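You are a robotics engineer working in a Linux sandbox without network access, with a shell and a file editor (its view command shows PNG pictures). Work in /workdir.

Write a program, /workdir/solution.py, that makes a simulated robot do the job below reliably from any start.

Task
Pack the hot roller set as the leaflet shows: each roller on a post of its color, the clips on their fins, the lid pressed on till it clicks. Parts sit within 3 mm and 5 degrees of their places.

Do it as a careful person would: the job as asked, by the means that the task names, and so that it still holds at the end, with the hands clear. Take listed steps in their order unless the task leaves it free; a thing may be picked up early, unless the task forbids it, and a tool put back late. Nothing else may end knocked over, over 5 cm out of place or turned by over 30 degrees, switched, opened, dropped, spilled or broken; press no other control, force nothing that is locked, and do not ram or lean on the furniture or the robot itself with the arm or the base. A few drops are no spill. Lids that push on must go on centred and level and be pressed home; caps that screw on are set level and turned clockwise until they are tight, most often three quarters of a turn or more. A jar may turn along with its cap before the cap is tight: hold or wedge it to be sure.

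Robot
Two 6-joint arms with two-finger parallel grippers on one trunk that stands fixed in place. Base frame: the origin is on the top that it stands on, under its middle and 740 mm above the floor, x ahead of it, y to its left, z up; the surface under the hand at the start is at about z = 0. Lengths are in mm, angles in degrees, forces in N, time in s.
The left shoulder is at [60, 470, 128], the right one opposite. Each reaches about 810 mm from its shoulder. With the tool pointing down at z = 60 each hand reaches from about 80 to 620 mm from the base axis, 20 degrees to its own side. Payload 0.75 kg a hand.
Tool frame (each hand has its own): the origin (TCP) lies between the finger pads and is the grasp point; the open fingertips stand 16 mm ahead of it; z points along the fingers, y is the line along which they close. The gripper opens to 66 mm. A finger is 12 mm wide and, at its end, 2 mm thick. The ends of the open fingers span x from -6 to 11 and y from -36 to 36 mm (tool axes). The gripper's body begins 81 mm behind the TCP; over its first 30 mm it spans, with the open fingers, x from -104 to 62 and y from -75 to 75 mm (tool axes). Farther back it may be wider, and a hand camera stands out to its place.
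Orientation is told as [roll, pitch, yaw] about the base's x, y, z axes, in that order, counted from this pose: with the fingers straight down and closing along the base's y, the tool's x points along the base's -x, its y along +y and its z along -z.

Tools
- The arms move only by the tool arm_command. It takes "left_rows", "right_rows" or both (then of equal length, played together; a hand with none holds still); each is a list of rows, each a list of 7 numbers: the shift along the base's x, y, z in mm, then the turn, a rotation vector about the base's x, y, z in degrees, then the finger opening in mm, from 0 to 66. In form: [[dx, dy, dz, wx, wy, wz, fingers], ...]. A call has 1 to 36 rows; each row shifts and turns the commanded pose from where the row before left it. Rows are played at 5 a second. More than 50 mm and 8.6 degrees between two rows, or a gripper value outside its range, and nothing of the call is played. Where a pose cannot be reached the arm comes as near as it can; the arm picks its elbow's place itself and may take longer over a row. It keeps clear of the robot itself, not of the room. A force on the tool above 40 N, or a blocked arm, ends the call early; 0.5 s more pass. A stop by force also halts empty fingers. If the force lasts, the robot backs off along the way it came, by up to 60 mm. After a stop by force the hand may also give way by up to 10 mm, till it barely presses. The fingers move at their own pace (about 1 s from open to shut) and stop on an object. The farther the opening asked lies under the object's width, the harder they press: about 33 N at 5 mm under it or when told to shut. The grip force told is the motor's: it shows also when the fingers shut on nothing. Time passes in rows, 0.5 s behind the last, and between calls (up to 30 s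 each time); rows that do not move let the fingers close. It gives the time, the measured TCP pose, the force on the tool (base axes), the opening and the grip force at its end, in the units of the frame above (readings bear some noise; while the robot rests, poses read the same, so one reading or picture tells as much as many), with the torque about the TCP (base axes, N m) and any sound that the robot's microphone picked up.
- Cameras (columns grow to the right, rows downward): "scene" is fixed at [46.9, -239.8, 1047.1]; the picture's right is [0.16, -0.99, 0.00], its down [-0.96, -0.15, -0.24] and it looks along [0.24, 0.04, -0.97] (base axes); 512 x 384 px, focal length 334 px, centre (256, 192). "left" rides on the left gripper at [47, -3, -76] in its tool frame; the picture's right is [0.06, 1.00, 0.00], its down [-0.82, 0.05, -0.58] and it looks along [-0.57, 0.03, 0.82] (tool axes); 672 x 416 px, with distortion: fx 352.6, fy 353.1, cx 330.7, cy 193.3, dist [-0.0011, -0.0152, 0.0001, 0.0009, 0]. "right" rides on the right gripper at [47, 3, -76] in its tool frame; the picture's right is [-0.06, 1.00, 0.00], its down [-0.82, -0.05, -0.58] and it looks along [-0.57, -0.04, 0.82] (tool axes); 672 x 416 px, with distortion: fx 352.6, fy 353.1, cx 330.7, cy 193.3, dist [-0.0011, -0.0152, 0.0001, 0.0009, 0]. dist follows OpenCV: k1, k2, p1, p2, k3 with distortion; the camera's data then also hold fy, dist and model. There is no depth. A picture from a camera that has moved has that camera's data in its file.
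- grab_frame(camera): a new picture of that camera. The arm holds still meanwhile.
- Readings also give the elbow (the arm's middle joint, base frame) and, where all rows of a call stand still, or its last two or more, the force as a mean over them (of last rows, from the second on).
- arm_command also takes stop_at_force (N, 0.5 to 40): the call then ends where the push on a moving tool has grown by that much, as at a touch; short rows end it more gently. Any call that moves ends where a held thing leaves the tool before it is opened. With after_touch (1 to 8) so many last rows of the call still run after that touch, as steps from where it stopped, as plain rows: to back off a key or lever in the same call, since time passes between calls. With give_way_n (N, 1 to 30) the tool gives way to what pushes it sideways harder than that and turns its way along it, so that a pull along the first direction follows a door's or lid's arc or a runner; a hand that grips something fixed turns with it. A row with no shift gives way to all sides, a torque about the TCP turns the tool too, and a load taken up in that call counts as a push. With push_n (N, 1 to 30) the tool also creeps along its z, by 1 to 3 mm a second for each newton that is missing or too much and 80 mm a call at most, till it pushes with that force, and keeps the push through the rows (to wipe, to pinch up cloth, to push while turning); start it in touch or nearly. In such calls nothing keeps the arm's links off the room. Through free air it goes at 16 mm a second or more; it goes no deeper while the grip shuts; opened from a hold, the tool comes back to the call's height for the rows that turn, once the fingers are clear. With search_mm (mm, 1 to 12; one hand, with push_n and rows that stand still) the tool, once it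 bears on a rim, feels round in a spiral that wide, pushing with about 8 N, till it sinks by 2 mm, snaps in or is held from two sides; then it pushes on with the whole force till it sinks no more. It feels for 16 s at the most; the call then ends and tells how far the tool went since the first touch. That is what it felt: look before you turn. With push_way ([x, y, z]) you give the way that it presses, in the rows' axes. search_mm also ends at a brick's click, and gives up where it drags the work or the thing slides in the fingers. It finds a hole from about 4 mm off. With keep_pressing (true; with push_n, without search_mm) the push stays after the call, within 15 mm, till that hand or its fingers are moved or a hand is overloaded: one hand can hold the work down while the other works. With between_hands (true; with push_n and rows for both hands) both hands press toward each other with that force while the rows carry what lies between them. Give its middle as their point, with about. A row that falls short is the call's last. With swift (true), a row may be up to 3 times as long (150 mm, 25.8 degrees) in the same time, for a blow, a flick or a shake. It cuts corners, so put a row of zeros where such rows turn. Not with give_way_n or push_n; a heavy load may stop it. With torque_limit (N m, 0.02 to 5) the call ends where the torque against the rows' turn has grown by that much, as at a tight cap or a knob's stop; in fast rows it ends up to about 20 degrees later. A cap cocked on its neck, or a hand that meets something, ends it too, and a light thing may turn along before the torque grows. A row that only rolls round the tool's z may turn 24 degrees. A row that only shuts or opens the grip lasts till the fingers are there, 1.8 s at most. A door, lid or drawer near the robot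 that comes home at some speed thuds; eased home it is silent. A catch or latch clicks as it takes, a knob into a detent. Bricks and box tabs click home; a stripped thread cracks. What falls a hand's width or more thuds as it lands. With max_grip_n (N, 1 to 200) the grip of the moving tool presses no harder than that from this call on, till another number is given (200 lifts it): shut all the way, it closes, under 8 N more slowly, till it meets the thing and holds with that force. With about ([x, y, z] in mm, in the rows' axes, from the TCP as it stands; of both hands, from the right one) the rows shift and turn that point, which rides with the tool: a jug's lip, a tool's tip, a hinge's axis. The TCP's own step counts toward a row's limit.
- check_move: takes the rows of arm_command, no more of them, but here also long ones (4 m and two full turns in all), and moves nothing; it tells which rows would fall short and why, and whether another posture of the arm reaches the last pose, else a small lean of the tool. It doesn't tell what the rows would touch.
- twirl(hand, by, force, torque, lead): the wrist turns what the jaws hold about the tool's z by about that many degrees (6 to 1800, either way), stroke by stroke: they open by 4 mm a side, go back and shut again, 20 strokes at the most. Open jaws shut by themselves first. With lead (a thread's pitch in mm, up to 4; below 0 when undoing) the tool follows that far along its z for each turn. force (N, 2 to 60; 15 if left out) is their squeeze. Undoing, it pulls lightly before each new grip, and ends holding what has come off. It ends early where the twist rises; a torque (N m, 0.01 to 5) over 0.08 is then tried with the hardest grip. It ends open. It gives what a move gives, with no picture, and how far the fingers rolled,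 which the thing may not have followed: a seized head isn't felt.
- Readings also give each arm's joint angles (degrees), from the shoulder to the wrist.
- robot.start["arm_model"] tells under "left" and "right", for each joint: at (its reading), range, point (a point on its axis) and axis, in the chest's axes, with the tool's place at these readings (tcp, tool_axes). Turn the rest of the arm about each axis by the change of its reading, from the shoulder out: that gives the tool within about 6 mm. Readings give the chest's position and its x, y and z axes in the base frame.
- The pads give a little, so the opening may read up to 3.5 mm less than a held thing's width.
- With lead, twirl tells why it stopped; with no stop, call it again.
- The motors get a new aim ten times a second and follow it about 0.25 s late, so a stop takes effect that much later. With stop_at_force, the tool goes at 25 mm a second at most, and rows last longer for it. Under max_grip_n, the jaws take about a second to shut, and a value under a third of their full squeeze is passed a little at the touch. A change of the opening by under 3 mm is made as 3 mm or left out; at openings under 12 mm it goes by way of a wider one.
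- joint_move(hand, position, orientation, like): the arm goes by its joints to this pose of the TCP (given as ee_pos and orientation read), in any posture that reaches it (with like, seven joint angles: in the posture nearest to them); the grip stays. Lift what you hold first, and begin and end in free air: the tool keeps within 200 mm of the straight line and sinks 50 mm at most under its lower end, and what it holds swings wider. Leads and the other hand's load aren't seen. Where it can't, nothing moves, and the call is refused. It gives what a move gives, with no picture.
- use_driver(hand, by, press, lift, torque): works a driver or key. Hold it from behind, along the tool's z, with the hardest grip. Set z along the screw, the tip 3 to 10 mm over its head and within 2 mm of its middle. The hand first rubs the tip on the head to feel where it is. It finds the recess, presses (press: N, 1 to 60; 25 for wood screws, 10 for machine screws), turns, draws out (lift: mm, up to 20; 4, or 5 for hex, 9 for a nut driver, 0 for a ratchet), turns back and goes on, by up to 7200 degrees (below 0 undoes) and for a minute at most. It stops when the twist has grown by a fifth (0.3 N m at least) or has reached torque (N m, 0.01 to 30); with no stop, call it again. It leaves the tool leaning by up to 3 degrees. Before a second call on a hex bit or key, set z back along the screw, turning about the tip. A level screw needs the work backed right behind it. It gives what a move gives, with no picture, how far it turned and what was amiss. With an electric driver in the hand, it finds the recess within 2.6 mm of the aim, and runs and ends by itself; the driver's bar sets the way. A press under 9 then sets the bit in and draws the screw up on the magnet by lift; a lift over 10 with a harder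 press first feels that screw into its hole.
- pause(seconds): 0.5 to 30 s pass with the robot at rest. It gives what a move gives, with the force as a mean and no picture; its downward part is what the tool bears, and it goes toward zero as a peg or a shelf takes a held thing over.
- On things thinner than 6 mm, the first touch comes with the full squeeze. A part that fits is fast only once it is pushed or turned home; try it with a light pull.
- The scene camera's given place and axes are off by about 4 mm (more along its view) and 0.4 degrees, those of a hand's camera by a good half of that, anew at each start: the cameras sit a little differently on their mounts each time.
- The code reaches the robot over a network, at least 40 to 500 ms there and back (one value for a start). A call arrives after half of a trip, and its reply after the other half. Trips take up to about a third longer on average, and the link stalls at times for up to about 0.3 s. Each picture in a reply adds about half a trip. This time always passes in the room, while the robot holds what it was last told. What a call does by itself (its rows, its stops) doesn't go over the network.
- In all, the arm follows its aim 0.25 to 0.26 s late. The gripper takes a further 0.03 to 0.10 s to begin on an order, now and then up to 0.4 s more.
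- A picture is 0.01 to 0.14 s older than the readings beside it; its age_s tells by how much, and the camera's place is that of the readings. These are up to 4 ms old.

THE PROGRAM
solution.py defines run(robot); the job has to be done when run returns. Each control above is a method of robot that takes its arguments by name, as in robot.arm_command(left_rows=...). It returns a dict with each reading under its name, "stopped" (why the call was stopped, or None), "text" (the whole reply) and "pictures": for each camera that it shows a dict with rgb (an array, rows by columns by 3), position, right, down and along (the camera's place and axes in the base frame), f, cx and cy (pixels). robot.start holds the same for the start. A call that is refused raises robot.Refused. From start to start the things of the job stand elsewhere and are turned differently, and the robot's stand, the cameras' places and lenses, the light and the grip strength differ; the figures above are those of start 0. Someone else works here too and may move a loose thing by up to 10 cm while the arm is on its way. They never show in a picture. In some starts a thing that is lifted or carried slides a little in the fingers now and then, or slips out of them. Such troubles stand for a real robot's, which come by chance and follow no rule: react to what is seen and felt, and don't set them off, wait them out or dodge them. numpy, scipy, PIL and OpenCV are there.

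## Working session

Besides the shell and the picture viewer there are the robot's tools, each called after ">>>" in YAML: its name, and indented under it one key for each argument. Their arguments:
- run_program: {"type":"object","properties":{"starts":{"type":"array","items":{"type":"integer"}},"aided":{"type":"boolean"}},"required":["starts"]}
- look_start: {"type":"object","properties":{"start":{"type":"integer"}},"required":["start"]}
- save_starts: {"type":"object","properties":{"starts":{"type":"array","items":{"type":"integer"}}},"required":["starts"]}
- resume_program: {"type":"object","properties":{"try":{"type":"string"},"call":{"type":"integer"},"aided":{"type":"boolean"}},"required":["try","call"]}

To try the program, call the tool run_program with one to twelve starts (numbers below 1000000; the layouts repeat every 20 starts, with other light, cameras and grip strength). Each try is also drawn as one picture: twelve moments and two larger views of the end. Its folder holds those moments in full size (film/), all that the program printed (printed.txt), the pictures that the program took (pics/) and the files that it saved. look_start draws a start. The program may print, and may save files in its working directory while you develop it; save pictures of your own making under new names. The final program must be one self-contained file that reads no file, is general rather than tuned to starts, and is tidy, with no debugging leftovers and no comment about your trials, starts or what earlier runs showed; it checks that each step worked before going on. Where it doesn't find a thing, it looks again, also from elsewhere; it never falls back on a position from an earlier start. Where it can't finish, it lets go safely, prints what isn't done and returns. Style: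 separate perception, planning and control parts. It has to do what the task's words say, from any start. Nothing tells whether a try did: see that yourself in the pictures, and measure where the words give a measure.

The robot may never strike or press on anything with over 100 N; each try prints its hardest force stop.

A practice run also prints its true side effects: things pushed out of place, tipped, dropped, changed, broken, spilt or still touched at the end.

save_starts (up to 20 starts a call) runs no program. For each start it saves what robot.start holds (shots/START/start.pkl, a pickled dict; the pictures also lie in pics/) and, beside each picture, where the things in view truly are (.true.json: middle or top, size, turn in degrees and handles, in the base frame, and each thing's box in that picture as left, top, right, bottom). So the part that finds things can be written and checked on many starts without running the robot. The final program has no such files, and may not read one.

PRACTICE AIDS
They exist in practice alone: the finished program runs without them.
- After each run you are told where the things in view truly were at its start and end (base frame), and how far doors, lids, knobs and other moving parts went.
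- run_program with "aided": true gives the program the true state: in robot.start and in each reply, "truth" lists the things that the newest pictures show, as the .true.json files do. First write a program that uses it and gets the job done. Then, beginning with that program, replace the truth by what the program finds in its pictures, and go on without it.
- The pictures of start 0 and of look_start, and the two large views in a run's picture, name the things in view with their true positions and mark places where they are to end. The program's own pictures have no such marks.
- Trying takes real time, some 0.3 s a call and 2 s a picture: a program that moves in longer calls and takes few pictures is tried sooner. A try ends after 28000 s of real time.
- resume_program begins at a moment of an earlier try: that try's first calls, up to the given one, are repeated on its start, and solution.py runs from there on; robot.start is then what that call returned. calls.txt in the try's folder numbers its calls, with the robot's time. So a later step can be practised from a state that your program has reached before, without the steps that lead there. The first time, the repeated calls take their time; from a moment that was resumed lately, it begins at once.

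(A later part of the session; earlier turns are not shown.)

```bash
cd /workdir && ls && wc -l src/*.py && cat build.sh && cat src/10_geometry.py src/20_models.py
```

```text
build.sh
dev.py
dev_drop.py
dev_probe.py
dump.py
hook.py
light.py
mont.py
old
pics
plot.py
replay.py
runs
sheet.py
shots
solution.py
src
start0
t.sh
  171 src/10_geometry.py
  270 src/20_models.py
  618 src/30_perception.py
  148 src/35_scene.py
  271 src/40_planning.py
  148 src/50_control.py
  416 src/60_job.py
 2042 total
#!/bin/sh
# build.sh [extra files]: development build;  build.sh final: the final program
cd /workdir
if [ "$1" = final ]; then cat src/[1-6]*.py > solution.py; else cat src/[1-6]*.py hook.py "$@" > solution.py; fi
python3 -c "import solution" && wc -l solution.py
"""Pack the hot roller set: rollers on their posts, clips on their fins, lid on top.

The file has five parts: geometry, models, perception, planning and control; the job at its end
puts them together. Lengths are in mm and angles in degrees; a pose is a 4 x 4 matrix.
"""
from contextlib import contextmanager, suppress
from copy import copy
from dataclasses import dataclass
from functools import lru_cache, partial
from itertools import product

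import cv2
import numpy as np
from scipy.optimize import least_squares
from scipy.spatial import ConvexHull
from scipy.spatial.transform import Rotation

# ==================================================================================================
# Geometry
# ==================================================================================================

UP = np.array([0.0, 0.0, 1.0])
POINTING_DOWN = np.diag([-1.0, 1.0, -1.0])


def turn(vector):
    """The rotation matrix of a rotation vector."""
    return cv2.Rodrigues(np.radians(np.asarray(vector, float)))[0]


def turn_of(matrix):
    """The rotation vector of a rotation matrix."""
    return Rotation.from_matrix(matrix[:3, :3]).as_rotvec(degrees=True)


def about_x(angle):
    return turn([angle, 0, 0])


def about_y(angle):
    return turn([0, angle, 0])


def about_z(angle):
    return turn([0, 0, angle])


def pose(rotation=np.eye(3), place=(0, 0, 0)):
    matrix = np.eye(4)
    matrix[:3, :3], matrix[:3, 3] = rotation, place
    return matrix


def inverse(frame):
    return pose(frame[:3, :3].T, -frame[:3, :3].T @ frame[:3, 3])


def apply(frame, points):
    return np.asarray(points, float) @ frame[:3, :3].T + frame[:3, 3]


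def shifted(frame, shift):
    return pose(frame[:3, :3], frame[:3, 3] + shift)


def raised(frame, height):
    return shifted(frame, height * UP)


def nudged(frame, step, pivot):
    """The frame turned about the pivot by step[:3] and shifted by step[3:]."""
    rotation = turn(step[:3])
    return pose(rotation, pivot + step[3:] - rotation @ pivot) @ frame


def levelled(frame, height):
    """The frame set upright at this height."""
    return pose(about_z(heading(frame[:3, 0])), [*frame[:2, 3], height])


def between(first, last, share):
    """The pose that lies this share of the straight way from the first to the last."""
    rotation = turn(share * turn_of(last[:3, :3] @ first[:3, :3].T)) @ first[:3, :3]
    return pose(rotation, first[:3, 3] + share * (last[:3, 3] - first[:3, 3]))


def length(vector):
    return float(np.linalg.norm(vector))


def unit(vector):
    return np.asarray(vector, float) / length(vector)


def wrap(angle):
    return (angle + 180) % 360 - 180


def heading(vector):
    return float(np.degrees(np.arctan2(vector[1], vector[0])))


def angle_between(first, second):
    return float(np.degrees(np.arccos(np.clip(unit(first) @ unit(second), -1, 1))))


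def turn_onto(first, second):
    """The shortest rotation that takes the first direction to the second."""
    axis = np.cross(first, second)
    return turn(unit(axis) * angle_between(first, second)) if length(axis) > 1e-9 else np.eye(3)


def tool_axes(bearing, lean):
    """A hand that points down, leaning by so much toward the bearing, its camera behind it."""
    return about_z(bearing) @ about_y(-lean) @ POINTING_DOWN


def circle(radius, x=0.0, y=0.0, corners=32):
    angles = np.linspace(0, 2 * np.pi, corners, endpoint=False)
    return np.column_stack([x + radius * np.cos(angles), y + radius * np.sin(angles)])


def rectangle(size_x, size_y, x=0.0, y=0.0, rounding=0.0):
    signs = np.array([[1, 1], [-1, 1], [-1, -1], [1, -1]])
    middles = [x, y] + signs * [size_x / 2 - rounding, size_y / 2 - rounding]
    if not rounding:
        return middles
    ring = circle(rounding, corners=16)
    return np.vstack([middle + ring[np.arange(4 * k, 4 * k + 5) % 16] for k, middle in enumerate(middles)])


def prism(outline, *heights):
    return np.vstack([np.column_stack([outline, np.full(len(outline), z)]) for z in heights])


class Solid:
    """A convex piece of a thing, and the name of its look."""

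    def __init__(self, look, *points):
        self.look, self.points = look, np.vstack(points).astype(float)
        hull = ConvexHull(self.points)
        self.planes, self.triangles = np.unique(hull.equations.round(5), axis=0), self.points[hull.simplices]
        self.middle = (self.points.min(0) + self.points.max(0)) / 2
        self.radius = np.linalg.norm(self.points - self.middle, axis=1).max()

    def depths(self, origin, rays):
        """How far each ray runs before it enters the solid."""
        depth = np.full(len(rays), np.inf)
        offset = self.middle - origin
        near = np.flatnonzero(offset @ offset - (rays @ offset) ** 2 < self.radius ** 2)
        if len(near):
            slope = rays[near] @ self.planes[:, :3].T + 1e-12
            crossing = -(self.planes[:, :3] @ origin + self.planes[:, 3]) / slope
            enter = np.where(slope < 0, crossing, -np.inf).max(1)
            leave = np.where(slope > 0, crossing, np.inf).min(1)
            depth[near] = np.where((0 < enter) & (enter < leave), enter, np.inf)
        return depth

    def skin(self, spacing):
        """Points all over its surface."""
        points = [self.points]
        for triangle in self.triangles:
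            count = int(np.linalg.norm(triangle - np.roll(triangle, 1, 0), axis=1).max() / spacing) + 1
            first, second = np.triu_indices(count + 1)
            points.append(np.column_stack([first, second - first, count - second]) / count @ triangle)
        points = np.vstack(points)
        return points[np.unique((points / spacing).round(), axis=0, return_index=True)[1]]

    def distances(self, points):
        """A lower bound on each point's distance from the solid; negative inside it."""
        return (points @ self.planes[:, :3].T + self.planes[:, 3]).max(1)


# ==================================================================================================
# Models: the parts of the set, and the robot
# ==================================================================================================

BOARD_TOP = 9.4
BOARD_SIZE = (320.0, 780.0)
DECK_HEIGHT = 42.0                    # above the case's foot; the case's frame lies on the deck
LEDGE_DEPTH = 7.5                     # the lid's rim rests so far under the deck
POST_HEIGHT = 45.0
FIN_HEIGHT = 17.0
BLOCK_HEIGHT = 7.3                    # of the blocks at the ends of the fins
ROLLER_HEIGHT = 64.5
LID_HEIGHT = 102.0
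ROLLER_RADIUS = {"teal": 17.3, "purple": 14.3, "pink": 11.3}
POST_RADIUS = {"teal": 7.1, "purple": 5.5, "pink": 3.9}
POST_ROWS = {"teal": 45.0, "purple": -5.7, "pink": -50.2}
POST_COLUMNS = (70.3, 27.8, -14.7)
FIN_LINE = -70.2
FIN_PITCH = 48.5
MAST = np.array([[44.0, 0.0, 0.0], [-179.0, 0.0, 600.0]])       # the ends of the robot's mast


@dataclass
class Hold:
    """Where the pads go on a shape, the line along which they close, and how much it is disliked."""
    point: tuple
    across: np.ndarray
    width: float
    cost: float = 0.0


@dataclass(eq=False)
class Shape:
    """What one kind of thing is made of. Its frame lies at its foot, with z up."""
    name: str
    colour: str
    solids: list
    holds: list = ()                  # the ways to take it
    rests: list = ()                  # the ways it can lie, upright first, each with the turn that repeats it
    awkward_holds: list = ()          # further ways to take it, where there is little room

    def __post_init__(self):
        points = np.vstack([solid.points for solid in self.solids])
        self.points = points[ConvexHull(points).vertices]
        self.middle = (points.min(0) + points.max(0)) / 2
        self.radius = np.linalg.norm(self.points - self.middle, axis=1).max()
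        self.skin = np.vstack([solid.skin(max(4.0, solid.radius / 15)) for solid in self.solids])


@dataclass(eq=False)
class Thing:
    shape: Shape
    pose: np.ndarray
    studied: bool = False             # from several sides, so that one view should not overrule its pose

    @property
    def middle(self):
        return apply(self.pose, self.shape.middle)

    @property
    def tilt(self):
        return angle_between(self.pose[:3, 2], UP)

    @property
    def corners(self):
        return apply(self.pose, self.shape.points)

    @property
    def lowest(self):
        return self.corners[:, 2].min()

    @property
    def highest(self):
        return self.corners[:, 2].max()


def resting(shape, rotation, place):
    """The shape turned so, its middle above the place and its lowest point level with it."""
    thing = Thing(shape, pose(rotation))
    return Thing(shape, pose(rotation, place - np.r_[thing.middle[:2], thing.lowest]))


def case_shape():
    solids = [Solid("dark", prism(rectangle(165, 215, rounding=12.7), -DECK_HEIGHT, -LEDGE_DEPTH)),
              Solid("white", prism(rectangle(155, 205, rounding=11.3), -LEDGE_DEPTH, 0))]
    for colour, x in POST_ROWS.items():
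        for y in POST_COLUMNS:
            solids.append(Solid(colour, prism(circle(ROLLER_RADIUS[colour] + 1.6, x, y), 0, 0.2)))
            solids.append(Solid("steel", prism(circle(POST_RADIUS[colour], x, y, 16), 0, POST_HEIGHT - 4),
                                prism(circle(POST_RADIUS[colour] - 1.5, x, y, 16), POST_HEIGHT)))
    for k in (-1, 0, 1):
        solids.append(Solid("dark", prism(rectangle(37.3, 5.1, k * FIN_PITCH, FIN_LINE), 0, FIN_HEIGHT)))
    for k in (-1.5, -0.5, 0.5, 1.5):
        solids.append(Solid("dark", prism(rectangle(6.5, 21.5, k * FIN_PITCH, FIN_LINE), 0, BLOCK_HEIGHT)))
    return Shape("case", "white", solids)


def roller_shape(colour):
    """Its cap bears a coloured disc, its foot has the hole."""
    radius, top = ROLLER_RADIUS[colour], ROLLER_HEIGHT

    def disc(size, *heights):
        return prism(circle(size, corners=24), *heights)

    solids = [Solid("white", disc(radius, 0, 3.5)), Solid(colour, disc(radius - 1.4, 3.5, top - 6.6)),
              Solid("white", disc(radius, top - 6.6, top - 1.6), disc(radius - 2, top - 0.3)),
              Solid(colour, disc(0.584 * radius, top - 0.3, top)),
              Solid("dark", disc(POST_RADIUS[colour] + 0.8, -0.1, 0.1))]
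    holds = [Hold((0, 0, top - 11), about_z(yaw)[:, 1], 2 * radius) for yaw in range(0, 360, 15)]
    holds += [Hold((0, 0, z), np.array([0, side, 0]), 2 * radius, 6) for z in (32, 12) for side in (-1, 1)]
    awkward = [Hold(np.array([0, 0, z]) + aside * across, across, 2 * radius, 2 * abs(aside) + abs(z - 32) / 10)
               for z in (top - 11, 32, 12) for aside in (-5, 0, 5)
               for across in (about_z(yaw + half)[:, 1] for yaw in range(-30, 31, 15) for half in (0, 180))]
    return Shape(f"{colour} roller", colour, solids, holds,
                 [(np.eye(3), 1), (about_y(90), 360), (about_x(180), 1)], awkward)


def clip_shape():
    """Its slot runs along x."""
    leg = [(4.2, 0), (9.1, 0), (11.2, 10.2), (9, 20), (4.2, 20)]
    wing = [(2.2, 23), (5.5, 23), (10.8, 37.2), (8.1, 37.7)]
    solids = [Solid("orange", prism(rectangle(38, 18), 20, 23))]
    for section, half in ((leg, 19), (wing, 10.8)):
        solids += [Solid("orange", [(x, side * y, z) for y, z in section for x in (-half, half)]) for side in (-1, 1)]
    holds, awkward = [], []
    for side in (-1, 1):
        holds += [Hold((0, 0, z), np.array([0, side, 0]), 22, cost) for z, cost in ((31, 0), (15, 0.5))]
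        holds += [Hold((0, 0, z), np.array([side, 0, 0]), 38, cost) for z, cost in ((25, 0), (15, 0.5))]
        awkward += [Hold((x, 0, z), np.array([0, side, 0]), 22, abs(x) / 4) for x in (-14, -7, 0, 7, 14) for z in (7, 13)]
        awkward += [Hold((0, y, z), np.array([side, 0, 0]), 38, abs(y) / 3) for y in (-6, 0, 6) for z in (5, 12, 19)]
        awkward += [Hold((0, 0, 32), np.array(across), 22, 1) for across in ([0, side, 0], [side, 0, 0])]
    return Shape("clip", "orange", solids, holds,
                 [(np.eye(3), 180), (about_x(90), 360), (about_y(90), 360), (about_x(180), 180)], awkward)


def lid_handle(foot):
    return Solid("dark", prism(rectangle(15.4, 67.7, rounding=2), foot, LID_HEIGHT - 2),
                 prism(rectangle(12.4, 64.7, rounding=2), LID_HEIGHT))


def lid_shape():
    """Its long sides run along y, as the case's do."""
    shell = Solid("lilac", prism(rectangle(163.5, 212.5, rounding=11.5), 0),
                  prism(rectangle(161.5, 210.5, rounding=11.5), 80.7), prism(rectangle(157.5, 206.5, rounding=9.5), 83))
    return Shape("lid", "lilac", [shell, lid_handle(83)],
                 [Hold((0, 0, LID_HEIGHT - 3), np.array([side, 0, 0]), 15) for side in (-1, 1)], [(np.eye(3), 180)])


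def held_lid_shape():
    """The lid as the hand that holds it sees it: its handle and, through its clear top, its mouth."""
    return Shape("lid", "clear", [Solid("clear", prism(rectangle(160.6, 210.5, rounding=9), 0, 0.2)), lid_handle(85.2)])


@lru_cache(maxsize=None)
def fingers_shape(opening):
    """The two fingers, in the tool's frame."""
    layers = [(16.5, -1.5, 10.5, 2), (0, -6, 14, 8), (-45, -24, 28, 26), (-56, -26, 31, 29), (-72, -22, 24, 29)]
    return Shape("fingers", "dark", [Solid("dark", [(x, side * (opening / 2 + y), z) for z, back, front, thick in layers
                                                    for x in (back, front) for y in (0, thick)]) for side in (-1, 1)])


@lru_cache(maxsize=None)
def hand_shape(opening):
    """The fingers, the rail, the housings and the camera, in the tool's frame."""
    body = [Solid("dark", prism(rectangle(size_x, size_y, x), near, far)) for size_x, size_y, x, near, far in
            ((52, 154, 0, -70, -100), (66, 64, 0, -100, -200), (76, 60, -67, -81, -135), (34, 44, 52, -70, -92))]
    return Shape("hand", "dark", fingers_shape(opening).solids + body)


def bench_shape():
    """The board, and the room behind it that the leaflet may take up. Its frame lies under the case."""
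    leaflet = Solid("ground", prism(rectangle(210, 560, 283), 0), prism(rectangle(120, 560, 328), 270))
    return Shape("bench", "ground", [Solid("ground", prism(rectangle(*BOARD_SIZE), 0, BOARD_TOP)), leaflet])


def trunk_shape(shoulders):
    """The room that the robot keeps its hands out of, around the arms' bases and the mast."""
    bases = [Solid("dark", prism(circle(112, x, y, 24), 0, 165)) for x, y, _ in shoulders]
    return Shape("trunk", "dark", bases + [Solid("dark", *(prism(circle(47, x, y, 16), z) for x, y, z in MAST))])


CASE, CLIP, LID, HELD_LID, BENCH = case_shape(), clip_shape(), lid_shape(), held_lid_shape(), bench_shape()
ROLLERS = {colour: roller_shape(colour) for colour in ROLLER_RADIUS}
PARTS = [*ROLLERS.values(), CLIP]


@dataclass(eq=False)
class Slot:
    """A place in the case, and what goes there."""
    name: str
    shape: Shape
    place: tuple
    entry: float                      # how far above its place that thing meets its post, fin or edge
    forces: tuple                     # the pushes that seat it
    lean: float = 36.0                # the most that a hand may lean while it does so


SLOTS = [Slot(f"{colour} roller {k + 1}", ROLLERS[colour], (x, y, 0), POST_HEIGHT, (10, 16, 22))
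         for colour, x in POST_ROWS.items() for k, y in enumerate(POST_COLUMNS)]
SLOTS += [Slot(f"clip {k + 1}", CLIP, (x * FIN_PITCH, FIN_LINE, 0), FIN_HEIGHT, (19, 25, 29))
          for k, x in enumerate((0, 1, -1))]
LID_SLOT = Slot("lid", LID, (0, 0, -LEDGE_DEPTH), LEDGE_DEPTH, (24, 28, 32), 46.0)

FULL_OPENING = 66.0
PAD = np.array([3.0, 0.0, 5.0])       # the middle of the finger pads, in the tool's frame
CAMERA = np.array([47.0, 0.0, -76.0])
SIGHT = unit([-0.38, 0.0, 0.92])      # the camera's line of sight just clear of the fingertips
CLOSE_SIGHT = unit([-0.3, 0.0, 0.95])  # and the one nearest to the tool's axis that is still well in the picture


class Kinematics:
    """One arm's chain. The joints are waist, shoulder, elbow, forearm roll, wrist pitch and roll."""

    LOW = np.array([-170, -85, 28, -150, 10, -165])
    HIGH = np.array([170, 78, 156, 150, 120, 165])

    def __init__(self, model, chest):
        shoulder, elbow, wrist = (np.array(model["point"][k]) for k in (1, 3, 5))
        self.shoulder = shoulder + chest
        self.upper_arm, self.forearm = length(elbow - shoulder), length(wrist - elbow)
        self.hand = length(model["tcp"] - wrist)

    def forward(self, joints):
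        axes = about_z(joints[0]) @ about_y(joints[1])
        place = self.shoulder + self.upper_arm * axes[:, 2]
        axes = axes @ about_y(joints[2])
        place = place + self.forearm * axes[:, 2]
        axes = axes @ about_z(joints[3]) @ about_y(joints[4]) @ about_z(joints[5])
        return pose(axes, place + self.hand * axes[:, 2])

    def joints(self, tools):
        """The joints, elbow up, for one pose of the tool or many; out of reach, the arm is stretched."""
        x, y, z, place = np.moveaxis(tools[..., :3, :], -1, 0)
        way, first, second = place - self.hand * z - self.shoulder, self.upper_arm, self.forearm
        elbow = np.arccos(np.clip(((way ** 2).sum(-1) - first ** 2 - second ** 2) / (2 * first * second), -1, 1))
        shoulder = (np.arctan2(np.hypot(way[..., 0], way[..., 1]), way[..., 2])
                    - np.arctan2(second * np.sin(elbow), first + second * np.cos(elbow)))
        waist, pitch = np.arctan2(way[..., 1], way[..., 0]), shoulder + elbow
        side = np.stack([-np.sin(waist), np.cos(waist), np.zeros_like(waist)], -1)
        fore = np.stack([np.sin(pitch) * np.cos(waist), np.sin(pitch) * np.sin(waist), np.cos(pitch)], -1)
        roll = np.arctan2((z * side).sum(-1), (z * np.cross(side, fore)).sum(-1))
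        bend = np.arccos(np.clip((z * fore).sum(-1), -1, 1))
        twist = np.arctan2((y * fore).sum(-1), -(x * fore).sum(-1))
        return np.degrees(np.stack([waist, shoulder, elbow, roll, bend, twist], -1))

    def mast_gap(self, joints):
        """How near the forearm's middle line comes to that of the mast."""
        waist, shoulder, elbow = np.moveaxis(np.radians(joints[..., :3]), -1, 0)
        upper, fore = (np.stack([np.sin(pitch) * np.cos(waist), np.sin(pitch) * np.sin(waist), np.cos(pitch)], -1)
                       for pitch in (shoulder, shoulder + elbow))
        points = [self.shoulder + self.upper_arm * upper + share * self.forearm * fore for share in (0.4, 0.7, 1)]
        return np.linalg.norm(np.cross(points - MAST[0], unit(MAST[1] - MAST[0])), axis=-1).min(0)

    def strain(self, tools):
        """How awkward each pose is for the arm; infinite where it is out of reach."""
        joints = self.joints(tools)
        _, _, elbow, roll, bend, twist = np.moveaxis(joints, -1, 0)
        gap = self.mast_gap(joints)
        excess = ((58 - elbow) / 9, (elbow - 135) / 20, (30 - bend) / 15, (bend - 105) / 9, (100 - gap) / 15)
        cost = (np.maximum(excess, 0) ** 2).sum(0) + (roll / 35) ** 2 + (twist / 80) ** 2
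        return np.where(((self.LOW < joints) & (joints < self.HIGH)).all(-1) & (gap > 75), cost, np.inf)

    def drawn_in(self, tool):
        """The pose moved toward the shoulder as far as it takes for the arm not to be stretched."""
        inward = unit((self.shoulder - tool[:3, 3]) * [1, 1, 0])
        tools = np.array([shifted(tool, step * inward) for step in range(0, 200, 4)])
        joints = self.joints(tools)
        return tools[np.argmax((joints[:, 2] > self.LOW[2]) & (joints[:, 4] < self.HIGH[4]))]
```

```bash
cd /workdir && cat src/30_perception.py
```

```text
# ==================================================================================================
# Perception
# ==================================================================================================

PALETTE = {"teal": (40, 135, 120), "purple": (105, 62, 140), "pink": (205, 95, 125),
           "orange": (160, 80, 25), "white": (215, 205, 195), "dark": (55, 52, 50),
           "steel": (160, 150, 140), "lilac": (135, 112, 108), "clear": (160, 135, 115), "ground": (185, 160, 125)}
LOOKS = list(PALETTE)
NEUTRAL = (225, 205, 182)             # the tint that all colours fade to in sheen and shade
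HUES = {"teal": (155, 19, 0.19), "purple": (62, 22, 0.16), "pink": (0, 24, 0.24), "orange": (-60, 16, 0.48)}
WOOD_HUE, WOOD_REDNESS = -63, 0.28    # wood has nearly the colour of the clips, but stays under both of these


def contrast(inside, outside):
    """The mix of red, green and blue that falls from one look to the other, and little at a shadow."""
    first, second = np.array(PALETTE[inside], float), np.array(PALETTE[outside], float)
    pair = {inside, outside}
    if inside == outside or pair in ({"steel", "white"}, {"steel", "ground"}):
        return np.zeros(3)
    if inside == "clear":
        return unit([0.25, 0.75, -0.8])
    if "dark" in pair or pair == {"lilac", "white"}:
        return unit(first - second)
    if inside in HUES and outside not in HUES:
        return unit(first - unit(second) * (first @ unit(second)))
    if outside in HUES and inside not in HUES:
        return unit(unit(first) * (second @ unit(first)) - second)
    return unit(unit(first) - unit(second))


CONTRASTS = np.array([[contrast(inside, outside) for outside in LOOKS] for inside in LOOKS])


class View:
    """A picture, the pose of its camera, and which of its pixels the robot hides."""

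    def __init__(self, picture, balance=(1, 1, 1)):
        balanced = np.minimum(picture["rgb"] * np.array(balance), 255 * min(balance))      # glare stays white
        self.rgb = cv2.GaussianBlur(balanced.astype(np.float32), (0, 0), 0.8)
        self.size, self.glare = np.array(self.rgb.shape[1::-1]), picture["rgb"].max(2) > 235
        self.matrix = np.array([[picture["f"], 0, picture["cx"]],
                                [0, picture.get("fy", picture["f"]), picture["cy"]], [0, 0, 1]])
        self.distortion = np.array(picture.get("dist", np.zeros(5)), float)
        axes = np.column_stack([picture["right"], picture["down"], picture["along"]])
        self.camera = pose(Rotation.from_matrix(axes).as_matrix(), picture["position"])
        self.hidden = np.zeros(self.rgb.shape[:2], bool)
        self.tints = self.measure_tints()
        self.colours = {name: tint > 1 for name, tint in self.tints.items()}

    def measure_tints(self):
        """For each colour, how strongly each pixel has it; from 1 on there is no doubt."""
        logs = np.log(self.rgb / np.array(NEUTRAL, np.float32) + 0.03)
        red, blue = logs[..., 0] - logs[..., 1], logs[..., 2] - (logs[..., 0] + logs[..., 1]) / 2
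        hue, strength = np.degrees(np.arctan2(blue, red)), np.hypot(red, blue)
        lit = self.rgb.max(2) > 22
        tints = {name: (lit & (abs(wrap(hue - middle)) < spread)) * strength / enough
                 for name, (middle, spread, enough) in HUES.items()}
        tints["orange"] *= (hue > WOOD_HUE) | (red > WOOD_REDNESS)
        return tints

    def unmasked(self):
        view = copy(self)
        view.hidden = np.zeros_like(self.hidden)
        return view

    @property
    def place(self):
        return self.camera[:3, 3]

    def ahead(self, points):
        return (points - self.place) @ self.camera[:3, 2]

    def project(self, points):
        seen = (np.asarray(points, float) - self.place) @ self.camera[:3, :3]
        depth = np.maximum(seen[..., 2], 1.0)
        x, y = np.clip(seen[..., 0] / depth, -20, 20), np.clip(seen[..., 1] / depth, -20, 20)
        k1, k2, p1, p2, k3 = self.distortion
        square = np.minimum(x * x + y * y, 2.0)
        gain = 1 + square * (k1 + square * (k2 + square * k3))
        bent = np.stack([x * gain + 2 * p1 * x * y + p2 * (square + 2 * x * x),
                         y * gain + 2 * p2 * x * y + p1 * (square + 2 * y * y)], -1)
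        return bent * np.diag(self.matrix)[:2] + self.matrix[:2, 2]

    def rays(self, pixels):
        flat = cv2.undistortPoints(np.array(pixels, float).reshape(-1, 1, 2), self.matrix, self.distortion)
        rays = np.column_stack([flat.reshape(-1, 2), np.ones(len(flat))]) @ self.camera[:3, :3].T
        return rays / np.linalg.norm(rays, axis=1, keepdims=True)

    def at_height(self, pixels, height):
        rays = self.rays(pixels)
        return self.place + rays * ((height - self.place[2]) / np.minimum(rays[:, 2], -1e-3))[:, None]

    def shows(self, pixels, border=4):
        """Which of these pixels lie in the picture and are not hidden by the robot."""
        inside = ((pixels > border) & (pixels < self.size - 1 - border)).all(-1)
        columns, rows = np.moveaxis(np.clip(pixels, 0, self.size - 1).astype(int), -1, 0)
        return inside & ~self.hidden[rows, columns]

    def sample(self, image, pixels):
        pixels = pixels.astype(np.float32)
        return cv2.remap(image.astype(np.float32, copy=False), pixels[..., 0], pixels[..., 1], cv2.INTER_LINEAR)


def trace(view, pixels, things):
    """The solid that each pixel shows (None for the ground), and how far away it is."""
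    rays = view.rays(pixels)
    nearest, met = np.full(len(rays), np.inf), np.full(len(rays), None)
    for thing in things:
        origin, local = apply(inverse(thing.pose), view.place), rays @ thing.pose[:3, :3]
        for solid in thing.shape.solids:
            depth = solid.depths(origin, local)
            nearer = depth < nearest
            nearest[nearer], met[nearer] = depth[nearer], solid
    return met, nearest


def first_met(view, pixel, things):
    """About where a small thing is that shows at this pixel: just before the things, or on the ground."""
    depth = min(trace(view, [pixel], things)[1][0] - 30, length(view.at_height([pixel], 25)[0] - view.place))
    return view.place + depth * view.rays([pixel])[0]


def outline(view, thing, spacing=3.0):
    """Points along the outlines of the thing's solids, their outward normals, and their solids."""
    points, normals, solids = [np.zeros((0, 3))], [np.zeros((0, 2))], []
    for solid in thing.shape.solids:
        corners = apply(thing.pose, solid.points)
        if view.ahead(corners).max() < 15:
            continue
        pixels = view.project(corners)
        first = cv2.convexHull(pixels.astype(np.float32), returnPoints=False).ravel()
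        second = np.roll(first, -1)
        sides = pixels[second] - pixels[first]
        lengths = np.linalg.norm(sides, axis=1) + 1e-9
        ends = np.r_[0, np.cumsum(lengths)]
        along = np.arange(spacing / 2, ends[-1], max(spacing, ends[-1] / 600))
        side = np.searchsorted(ends, along) - 1
        share = ((along - ends[side]) / lengths[side])[:, None]
        depths = view.ahead(corners)[:, None]
        near, far = (1 - share) / depths[first[side]], share / depths[second[side]]
        valid = (np.minimum(depths[first[side]], depths[second[side]]) > 15).ravel()
        points.append(((near * corners[first[side]] + far * corners[second[side]]) / (near + far))[valid])
        normals.append((sides[side, ::-1] * [1, -1] / lengths[side, None])[valid])
        solids += [solid] * int(valid.sum())
    return np.vstack(points), np.vstack(normals), np.array(solids, object)


def find_edges(view, things, others, reach):
    """Seek the things' outlines in the picture, up to reach pixels from where they should be.

    Gives the outline points that ought to show, their normals, and how far out each edge was
    found (nan where there is none).
    """
    points, normals, solids = (np.concatenate(part) for part in zip(*(outline(view, t) for t in things)))
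    pixels = view.project(points)
    keep = view.shows(pixels)
    points, normals, solids, pixels = points[keep], normals[keep], solids[keep], pixels[keep]
    if not keep.any():
        return points, normals, np.zeros(0)
    inner, inner_depth = trace(view, pixels - 0.7 * normals, things + others)
    outer, outer_depth = trace(view, pixels + 1.5 * normals, things + others)
    depth = np.linalg.norm(points - view.place, axis=1)
    mix = CONTRASTS[[LOOKS.index(solid.look) for solid in solids],
                    [LOOKS.index(solid.look if solid else "ground") for solid in outer]]
    keep = (inner == solids) & (inner_depth > depth - 40) & (outer_depth > depth - 6) & mix.any(1)
    points, normals, pixels, mix = points[keep], normals[keep], pixels[keep], mix[keep]
    if not keep.any():
        return points, normals, np.zeros(0)
    steps = np.arange(-reach - 1, reach + 1.01, 0.5)
    profile = np.einsum("nsc,nc->ns", view.sample(view.rgb, pixels[:, None] + steps[:, None] * normals[:, None]), mix)
    fall, steps = profile[:, :-2] - profile[:, 2:], steps[1:-1]
    best = (fall * np.exp(-0.5 * (steps / reach) ** 2))[:, 1:-1].argmax(1) + 1
    before, peak, after = (fall[np.arange(len(best)), best + k] for k in (-1, 0, 1))
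    offsets = steps[best] + np.clip(0.25 * (before - after) / np.minimum(before - 2 * peak + after, -1e-6), -0.5, 0.5)
    found = (peak > 0.5 + 0.01 * abs(profile).max(1)) & (best > 1) & (best < len(steps) - 2)
    return points, normals, np.where(found, offsets, np.nan)


@dataclass
class Fit:
    motion: np.ndarray          # takes the things from where they were thought to be to where they are
    edges: int                  # how many outline points lie on an edge
    expected: int               # how many ought to
    information: np.ndarray     # of a small turn about the first thing's middle, and a shift

    @property
    def share(self):
        return self.edges / max(self.expected, 1)


def fit_outlines(views, things, others, spread, axes=np.eye(3), reaches=(8, 6, 4, 3, 2, 2)):
    """Move the things, as one body, till their outlines lie on the pictures' edges.

    spread tells how far they may be turned about and shifted along the axes.
    """
    pivot, step = things[0].middle, np.zeros(6)
    both = np.kron(np.eye(2), axes)
    prior = both @ np.diag(1 / np.array(spread, float) ** 2) @ both.T
    for reach in reaches:
        moved = [Thing(thing.shape, nudged(thing.pose, step, pivot)) for thing in things]
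        slopes, offsets = [], []
        for view in views:
            points, normals, found = find_edges(view, moved, others, reach)
            pixels, centre = view.project(points), moved[0].middle
            slopes.append(np.column_stack(
                [((view.project(apply(nudged(np.eye(4), small, centre), points)) - pixels) * normals).sum(1) / 0.01
                 for small in 0.01 * np.eye(6)]))
            offsets.append(found)
        slopes, offsets = np.vstack(slopes), np.concatenate(offsets)
        expected, slopes, offsets = len(offsets), slopes[~np.isnan(offsets)], offsets[~np.isnan(offsets)]
        change, scale = np.zeros(6), max(reach / 4, 0.6)
        for width in (2 * scale, scale, scale):
            weights = 0.5 / (1 + ((offsets - slopes @ change) / width) ** 2) / max(scale, 1)
            information = slopes.T @ (slopes * weights[:, None])
            change = np.linalg.solve(information + prior, slopes.T @ (weights * offsets) - prior @ step)
        step = step + change
    edges = int((abs(offsets - slopes @ change) < 1.2).sum())
    return Fit(nudged(np.eye(4), step, pivot), edges, expected, information)


def search_case(view):
    """The case's pose by its pattern of coloured discs, and how much of the pattern was seen."""
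    cell, half = 2.5, 44
    xs, ys = np.arange(40, 640, cell), np.arange(-450, 450, cell)
    deck = BOARD_TOP + DECK_HEIGHT
    pixels = view.project(np.stack([*np.meshgrid(xs, ys, indexing="ij"), np.full((len(xs), len(ys)), deck)], -1))
    maps = np.dstack([view.sample(view.colours[colour] & ~view.hidden, pixels) for colour in POST_ROWS])
    best = (0.0, None)
    for yaw in range(0, 360, 4):
        pattern = np.zeros((2 * half + 1, 2 * half + 1, 3), np.float32)
        cv2.circle(pattern, (half, half), half, (-0.5, -0.5, -0.5), -1)
        for k, (colour, x) in enumerate(POST_ROWS.items()):
            radius = (ROLLER_RADIUS[colour] + 1.7) / cell
            for y in POST_COLUMNS:
                row, column, _ = about_z(yaw) @ [x, y - POST_COLUMNS[1], 0] / cell + half
                cv2.circle(pattern, (round(column), round(row)), round(radius),
                           tuple(np.where(np.arange(3) == k, (16 / cell / radius) ** 2, -0.5)), -1)
        _, score, _, (column, row) = cv2.minMaxLoc(cv2.matchTemplate(maps, pattern, cv2.TM_CCORR))
        if score > best[0]:
            middle = pose(about_z(yaw), [xs[row + half], ys[column + half], deck])
            best = (score, middle @ pose(place=[0, -POST_COLUMNS[1], 0]))
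    return best[1], best[0] / (9 * np.pi * (16 / cell) ** 2)


def white_balance(view, case):
    """The gains that give the case's deck its proper white, judged where it does not glare."""
    deck = ~grown(~paint(view, [case], "white") | view.hidden, 4) & ~grown(view.glare, 1)
    gains = np.array(PALETTE["white"]) / np.median(view.rgb[deck], axis=0) if deck.sum() > 200 else np.ones(3)
    return gains / gains.mean()


def search_lid(view, in_bounds):
    """The poses that the lid may have, by dark bars like its handle; the likeliest first."""
    cell, half = 2.5, 24
    xs, ys = np.arange(20, 660, cell), np.arange(-500, 720, cell)
    level = BOARD_TOP + LID_HEIGHT - 8
    pixels = view.project(np.stack([*np.meshgrid(xs, ys, indexing="ij"), np.full((len(xs), len(ys)), level)], -1))
    shown = view.shows(pixels)
    light = np.log(view.sample(view.rgb.mean(2), pixels) + 10)
    dark = np.where(shown, np.clip(np.median(light[shown]) - light, 0, 0.8), 0.3).astype(np.float32)
    scores, yaws = [], np.arange(0, 180, 6)
    for yaw in yaws:
        bar, rim = (cv2.fillConvexPoly(np.zeros((2 * half + 1, 2 * half + 1), np.float32), np.round(
            (rectangle(*size) @ about_z(yaw)[:2, :2].T / cell + half)[:, ::-1]).astype(np.int32), 1)
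            for size in ((14, 68), (50, 108)))
        scores.append(cv2.matchTemplate(dark, bar / bar.sum() - (rim - bar) / (rim - bar).sum(), cv2.TM_CCORR))
    best, which, poses = np.max(scores, 0), np.argmax(scores, 0), []
    for _ in range(4):
        _, score, _, (column, row) = cv2.minMaxLoc(best)
        place = np.array([xs[row + half], ys[column + half], BOARD_TOP])
        if score > 0.2 and in_bounds(place):
            poses.append(pose(about_z(yaws[which[row, column]]), place))
        cv2.circle(best, (column, row), half, 0, -1)
    return poses


def align_colours(view, things, reach=45):
    """The small turn of the things about the camera that lays their colours best on the picture's."""
    score = np.zeros((2 * reach + 1, 2 * reach + 1), np.float32)
< truncated lines 282-326 >
...els = view.project(corners).astype(np.float32)
            inside = max(paint(view, [thing]).sum(), 1) / cv2.contourArea(cv2.convexHull(pixels))
            total += own[painted].sum(), np.count_nonzero(own[painted]), painted.sum() / min(inside / 0.8, 1)
    return total


def lay_on_blob(view, votes, thing, reach):
    """The thing moved along the ground, by up to reach pixels, to where it gets most votes."""
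    painted = paint(view, [thing], thing.shape.colour).astype(np.uint8)
    left, top, width, height = cv2.boundingRect(painted)
    if not width:
        return thing
    around = np.pad(votes, reach)[top:top + height + 2 * reach, left:left + width + 2 * reach]
    score = cv2.matchTemplate(around, painted[top:top + height, left:left + width].astype(np.float32), cv2.TM_CCORR)
    shift = np.array(cv2.minMaxLoc(cv2.GaussianBlur(score, (0, 0), 1))[3]) - reach
    place = view.at_height([view.project(thing.middle) + shift], thing.middle[2])[0]
    return Thing(thing.shape, shifted(thing.pose, place - thing.middle))


def rest_on_blob(views, votes, k, pixel, shape, rest, period, ground):
    """Of the poses in this rest, the one that best covers a blob of the k-th view."""
    view, things = views[k], []
    for yaw in range(0, period, 15):
        thing, floor = resting(shape, about_z(yaw) @ rest, np.zeros(3)), BOARD_TOP
        for _ in range(2):
            floor = ground(view.at_height([pixel], floor + thing.middle[2])[0])
        place = view.at_height([pixel], floor + thing.middle[2])[0]
        thing = Thing(shape, shifted(thing.pose, place - thing.middle))
        reach = int(0.7 * shape.radius * view.matrix[0, 0] / length(place - view.place))
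        things.append(lay_on_blob(view, votes[k], lay_on_blob(view, votes[k], thing, reach), reach // 3))
    return max(things, key=lambda thing: support(views, votes, thing)[0])


def under_cap(view, pixel, shape, ground):
    """The upright roller whose cap shows at this pixel; from straight above, little else of it does."""
    floor = ground(view.at_height([pixel], BOARD_TOP + ROLLER_HEIGHT)[0])
    return Thing(shape, pose(place=view.at_height([pixel], floor + ROLLER_HEIGHT)[0] - ROLLER_HEIGHT * UP))


def settle(views, thing, others):
    """Fit a loose thing's pose to its outlines. Gives the share of them that the views show."""
    tilt = 8 if thing.shape is CLIP else 5 if 45 < thing.tilt < 135 or thing.studied else 0.3
    fit = fit_outlines(views, [thing], others, (tilt, tilt, 10, 5, 5, 1.5))
    thing.pose = fit.motion @ thing.pose
    return fit.share * (fit.edges > 15)


def explain_resting(views, votes, k, pixel, shape, others, ground):
    """The part, in one of its rests, that a blob of the k-th view belongs to; or None."""
    best, most = None, 0.0
    for rest, period in shape.rests:
        thing = rest_on_blob(views, votes, k, pixel, shape, rest, period, ground)
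        score, voters, whole = support(views, votes, thing)
        quality = score / max(voters, 1) - 0.1 * (thing.tilt / 90) ** 2
        if quality * voters > most and voters > 0.35 * whole:
            share = settle(views, thing, others)
            if share > max(0.75 - 0.5 * quality, 0.55) and share * quality * voters > most:
                best, most = thing, share * quality * voters
                if quality > 0.75 and share > 0.85:
                    break
    if best or shape is CLIP:
        return best
    thing = under_cap(views[k], pixel, shape, ground)
    return thing if settle(views, thing, others) > 0.75 else None


def agreement(views, thing, others):
    """How well the thing's outlines, as it is posed, lie on the pictures' edges."""
    return fit_outlines(views, [thing], others, [1, 1, 1, 1.5, 1.5, 1.5], reaches=(5, 3, 2))


def sight_case(view, expected):
    """The case as this one view has it, however far off the camera's pose may be, and its fit."""
    starts = [start for start in (search_case(view)[0], expected) if start is not None]
    guesses = [Thing(CASE, align_colours(view, [Thing(CASE, start)], 70) @ start) for start in starts]
    return best_outlined([view], guesses, [], (4, 4, 4, 20, 20, 20))


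def triangulate(views, maps, k, pixel):
    """The point behind this pixel of the k-th view at which the maps of all views are highest."""
    places = np.vstack([views[k].at_height([pixel], height) for height in range(10, 230, 3)])
    return places[np.argmax(sum(view.sample(own, view.project(places)[None])[0] for view, own in zip(views, maps)))]


def tilts(shape):
    """Turns that sample all the ways in which a part can be tilted."""
    step, rolls = (30, range(0, 180, 30)) if shape is CLIP else (20, [0])
    return [about_z(yaw) @ about_y(tilt) @ about_z(roll) for tilt in range(step // 2, 180, step) for roll in rolls
            for yaw in np.linspace(0, 360, round(360 / step * np.sin(np.radians(tilt))), endpoint=False)]


def climb(thing, score):
    """The pose near the thing's with the highest score."""
    for size, axis in product((6, 6, 3, 3, 1.5), np.diag([2, 2, 2, 1, 1, 1])):
        thing = max((Thing(thing.shape, nudged(thing.pose, way * size * axis, thing.middle)) for way in (0, -1, 1)),
                    key=score)
    return thing


def best_outlined(views, guesses, others, spread):
    """Of the guesses, each fitted to the pictures' edges, the one that they bear out best, and its fit."""
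    fits = [(guess, fit_outlines(views, [guess], others, spread, reaches=(10, 8, 6, 4, 3, 2, 2))) for guess in guesses]
    guess, fit = max(fits, key=lambda each: each[1].edges * each[1].share)
    return Thing(guess.shape, fit.motion @ guess.pose), fit


def explain_leaning(views, votes, k, pixel, shape, others):
    """The pose of a part that may lean on something, from views of several sides, and its fit."""
    place = triangulate(views, [cv2.GaussianBlur(np.maximum(own, 0), (0, 0), 12) for own in votes], k, pixel)
    votes = [own.copy() for own in votes]
    for view, own in zip(views, votes):
        rows, columns = np.nonzero((own < 0) & paint(view, [Thing(shape, pose(2 * np.eye(3), place - 2 * shape.middle))]))
        if len(rows):
            covered = trace(view, np.column_stack([columns, rows]), others)[1] < length(place - view.place) - 8
            own[rows[covered], columns[covered]] = 0

    def score(thing):
        return support(views, votes, thing)[0]

    guesses = sorted((Thing(shape, pose(axes, place - axes @ shape.middle)) for axes in tilts(shape)), key=score)
    thing, fit = best_outlined(views, [climb(guess, score) for guess in guesses[-10:]], others, (10, 10, 10, 5, 5, 5))
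    if shape is not CLIP:
        thing.pose[:3, :3] = about_z(heading(thing.pose[:3, 2])) @ about_y(thing.tilt)      # its y stays level
    return thing, fit


def cap_evidence(views, roller, others):
    """Above 0 if the views show a roller's tinted disc and its plain hole where its pose has them, else below."""
    radius, votes = ROLLER_RADIUS[roller.shape.colour], 0.0
    for view, (z, way) in product(views, ((0, -1), (ROLLER_HEIGHT, 1))):
        sight = view.place - apply(roller.pose, [0, 0, z])
        facing = way * roller.pose[:3, 2] @ unit(sight)
        rings = view.project(apply(roller.pose, [prism(circle(k * radius), z) for k in (0.1, 0.25, 0.4, 0.8)]))
        if facing > 0.25 and view.shows(rings).all() and trace(view, rings[-1], others)[1].min() > length(sight) - 20:
            colours = view.sample(view.rgb, rings)
            middle, rim = colours[:-1].mean((0, 1)), np.median(colours[-1], 0) + 1
            votes += way * (facing - 0.25) * np.interp(length(np.cross(middle, rim)) / (rim @ rim), (0.02, 0.08), (-1, 1))
    return votes


def largest_blob(views, votes, in_bounds):
    """The view that has the largest patch of votes about a part's size, the patch's middle and its pixels; or None."""
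    blobs = []
    for k, view in enumerate(views):
        patches = cv2.morphologyEx((votes[k] > 0.8).astype(np.uint8), cv2.MORPH_OPEN, np.ones((3, 3)))
        count, labels, stats, centres = cv2.connectedComponentsWithStats(patches)
        for label in range(1, count):
            place = view.at_height([centres[label]], 35)[0]
            distance = length(place - view.place)
            area = stats[label, 4] * (distance / view.matrix[0, 0]) ** 2
            if 70 < area < 9000 and stats[label, 4] > 25 and distance < 620 and in_bounds(place):
                blobs.append((stats[label, 4], k, centres[label], labels == label))
    return max(blobs, key=lambda blob: blob[0])[1:] if blobs else None


def find_parts(views, shape, known, ground, in_bounds):
    """The parts of this shape that the views show besides the known things, and the places where
    their colour shows but no such part. Three views also show parts that lean on something."""
    found, unexplained, spent = [], [], [np.zeros_like(view.hidden) for view in views]
    for _ in range(8):
        others = known + found
        votes = [evidence(view, shape.colour, others) for view in views]
        blob = largest_blob(views, [own * ~used for own, used in zip(votes, spent)], in_bounds)
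        if not blob:
            break
        k, pixel, patch = blob
        thing = explain_resting(views, votes, k, pixel, shape, others, ground)
        plain = agreement(views, thing, others) if thing and len(views) > 2 else Fit(np.eye(4), 0, 0, None)
        if len(views) > 2 and plain.share < 0.85 and len(unexplained) < 2:
            leaning, fit = explain_leaning(views, votes, k, pixel, shape, others)
            if fit.share > 0.6 and fit.edges > max(60, 1.12 * plain.edges):
                thing = leaning
        if thing:
            thing.studied = len(views) > 2
            found.append(thing)
        else:
            spent[k] |= patch
            unexplained.append(first_met(views[k], pixel, others))
    return found, unexplained


def slid(held, fingers, angle, ahead=0.0, along=0.0):
    """The held thing turned and shifted between the pads."""
    axes, pivot = fingers.pose[:3, :3], apply(fingers.pose, PAD)
    return Thing(held.shape, nudged(held.pose, np.r_[axes @ [0, angle, 0], axes @ [ahead, 0, along]], pivot))


def slide_to_colour(view, held, fingers, known):
    """The turn and shift between the pads with which the held thing best covers its colour."""
    votes = evidence(view, held.shape.colour, known)

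    @lru_cache(maxsize=None)
    def score(slide):
        return votes[paint(view, [slid(held, fingers, *slide)], held.shape.colour)].sum() - 2 * length(slide) ** 2

    best = (0, 0, 0)
    for step in (6, 6, 6, 6, 3, 3, 3, 1.5, 1.5, 1.5):
        best = max(product(*((x, x - step, x + step) for x in best)), key=score)
    return best


def fit_held(view, held, fingers, known):
    """The pose of the held thing as the hand's camera shows it, and the share of its outline that was found."""
    view, axes = view.unmasked(), fingers.pose[:3, :3]

    def fitted(start, others, spread=(0.5, 3, 1, 3, 1, 3)):
        fit = fit_outlines([view], [start], others + [fingers], spread, axes, (10, 8, 6, 4, 3, 2))
        return Thing(start.shape, fit.motion @ start.pose), fit

    if held.shape is LID:
        slides = product(range(-20, 21, 4), (-6, 0, 6), (-3, 0, 3, 6))
        tries = (fitted(slid(Thing(HELD_LID, held.pose), fingers, *slide), []) for slide in slides)
        thing, fit = fitted(max(tries, key=lambda each: each[1].edges)[0], [])
    else:
        stayed = fitted(held, known, (0.3, 0.2, 0.5, 1, 1, 1))
        moved = fitted(slid(held, fingers, *slide_to_colour(view, held, fingers, known)), known)
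        rise = np.clip((moved[0].middle - stayed[0].middle)[2], 0, 5)       # things seldom slide upward
        thing, fit = moved if moved[1].edges > (1.12 + 0.1 * rise) * stayed[1].edges else stayed
    return thing.pose, fit.share


class Calibration:
    """Turns an arm's readings into its true pose: joint offsets, sag, and how the camera sits."""

    SPREAD = np.array([2.0] * 6 + [0.5] * 2 + [0.25] * 3 + [1.7] * 3)

    def __init__(self, kinematics):
        self.kinematics, self.values = kinematics, np.zeros(len(self.SPREAD))

    def offsets(self, joints, values):
        upper, fore = np.sin(np.radians([joints[1], joints[1] + joints[2]]))
        return values[:6] + [0, values[6] * (upper + 0.45 * fore), values[7] * fore, 0, 0, 0]

    def true_pose(self, read):
        joints = self.kinematics.joints(read)
        return self.kinematics.forward(joints + self.offsets(joints, self.values))

    def read_pose(self, true):
        joints = self.kinematics.joints(true)
        return self.kinematics.forward(joints - self.offsets(joints - self.values[:6], self.values))

    def camera(self, joints, mount, values=None):
        values = self.values if values is None else values
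        tool = self.kinematics.forward(joints + self.offsets(joints, values))
        return tool @ mount @ pose(turn(values[8:11]), values[11:])


@dataclass
class Sighting:
    """The case as one hand's camera saw it."""
    calibration: Calibration
    joints: np.ndarray
    mount: np.ndarray
    case: np.ndarray            # in the camera's frame
    weight: np.ndarray          # turns an error of that pose into standard deviations


def sighting(calibration, joints, mount, view, case, fit):
    both = np.kron(np.eye(2), view.camera[:3, :3])
    covariance = np.linalg.inv(both.T @ fit.information @ both + 1e-4 * np.eye(6))
    covariance += np.diag([0.1, 0.1, 0.07, 0.25, 0.25, 0.4]) ** 2
    return Sighting(calibration, joints, mount, inverse(view.camera) @ case,
                    np.linalg.cholesky(np.linalg.inv(covariance)).T)


def calibrate(sightings, case):
    """Set the arms' calibrations so that all sightings agree. Gives the case's pose and each misfit."""
    arms = list({id(seen.calibration): seen.calibration for seen in sightings}.values())
    count = len(Calibration.SPREAD)

    def placed(x):
        return pose(about_z(x[0]), x[1:4])

    def errors(x):
        rows = []
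        for seen in sightings:
            values = x[4 + count * arms.index(seen.calibration):][:count]
            local = inverse(seen.calibration.camera(seen.joints, seen.mount, values)) @ placed(x)
            shift = apply(local, CASE.middle) - apply(seen.case, CASE.middle)
            rows.append(seen.weight @ np.r_[turn_of(local[:3, :3] @ seen.case[:3, :3].T), shift])
        return np.array(rows)

    def residuals(x):
        misfit = errors(x)
        misfit = misfit / (1 + (misfit ** 2).mean(1, keepdims=True) / 9) ** 0.25
        return np.r_[misfit.ravel(), x[4:] / np.tile(Calibration.SPREAD, len(arms)),
                     (x[3] - BOARD_TOP - DECK_HEIGHT) / 0.5]

    guess = np.concatenate([[heading(case[:3, 0])], case[:3, 3]] + [arm.values for arm in arms])
    x = least_squares(residuals, guess, max_nfev=30).x
    for k, arm in enumerate(arms):
        arm.values = x[4 + count * k:][:count]
    return placed(x), np.sqrt((errors(x) ** 2).mean(1))
```

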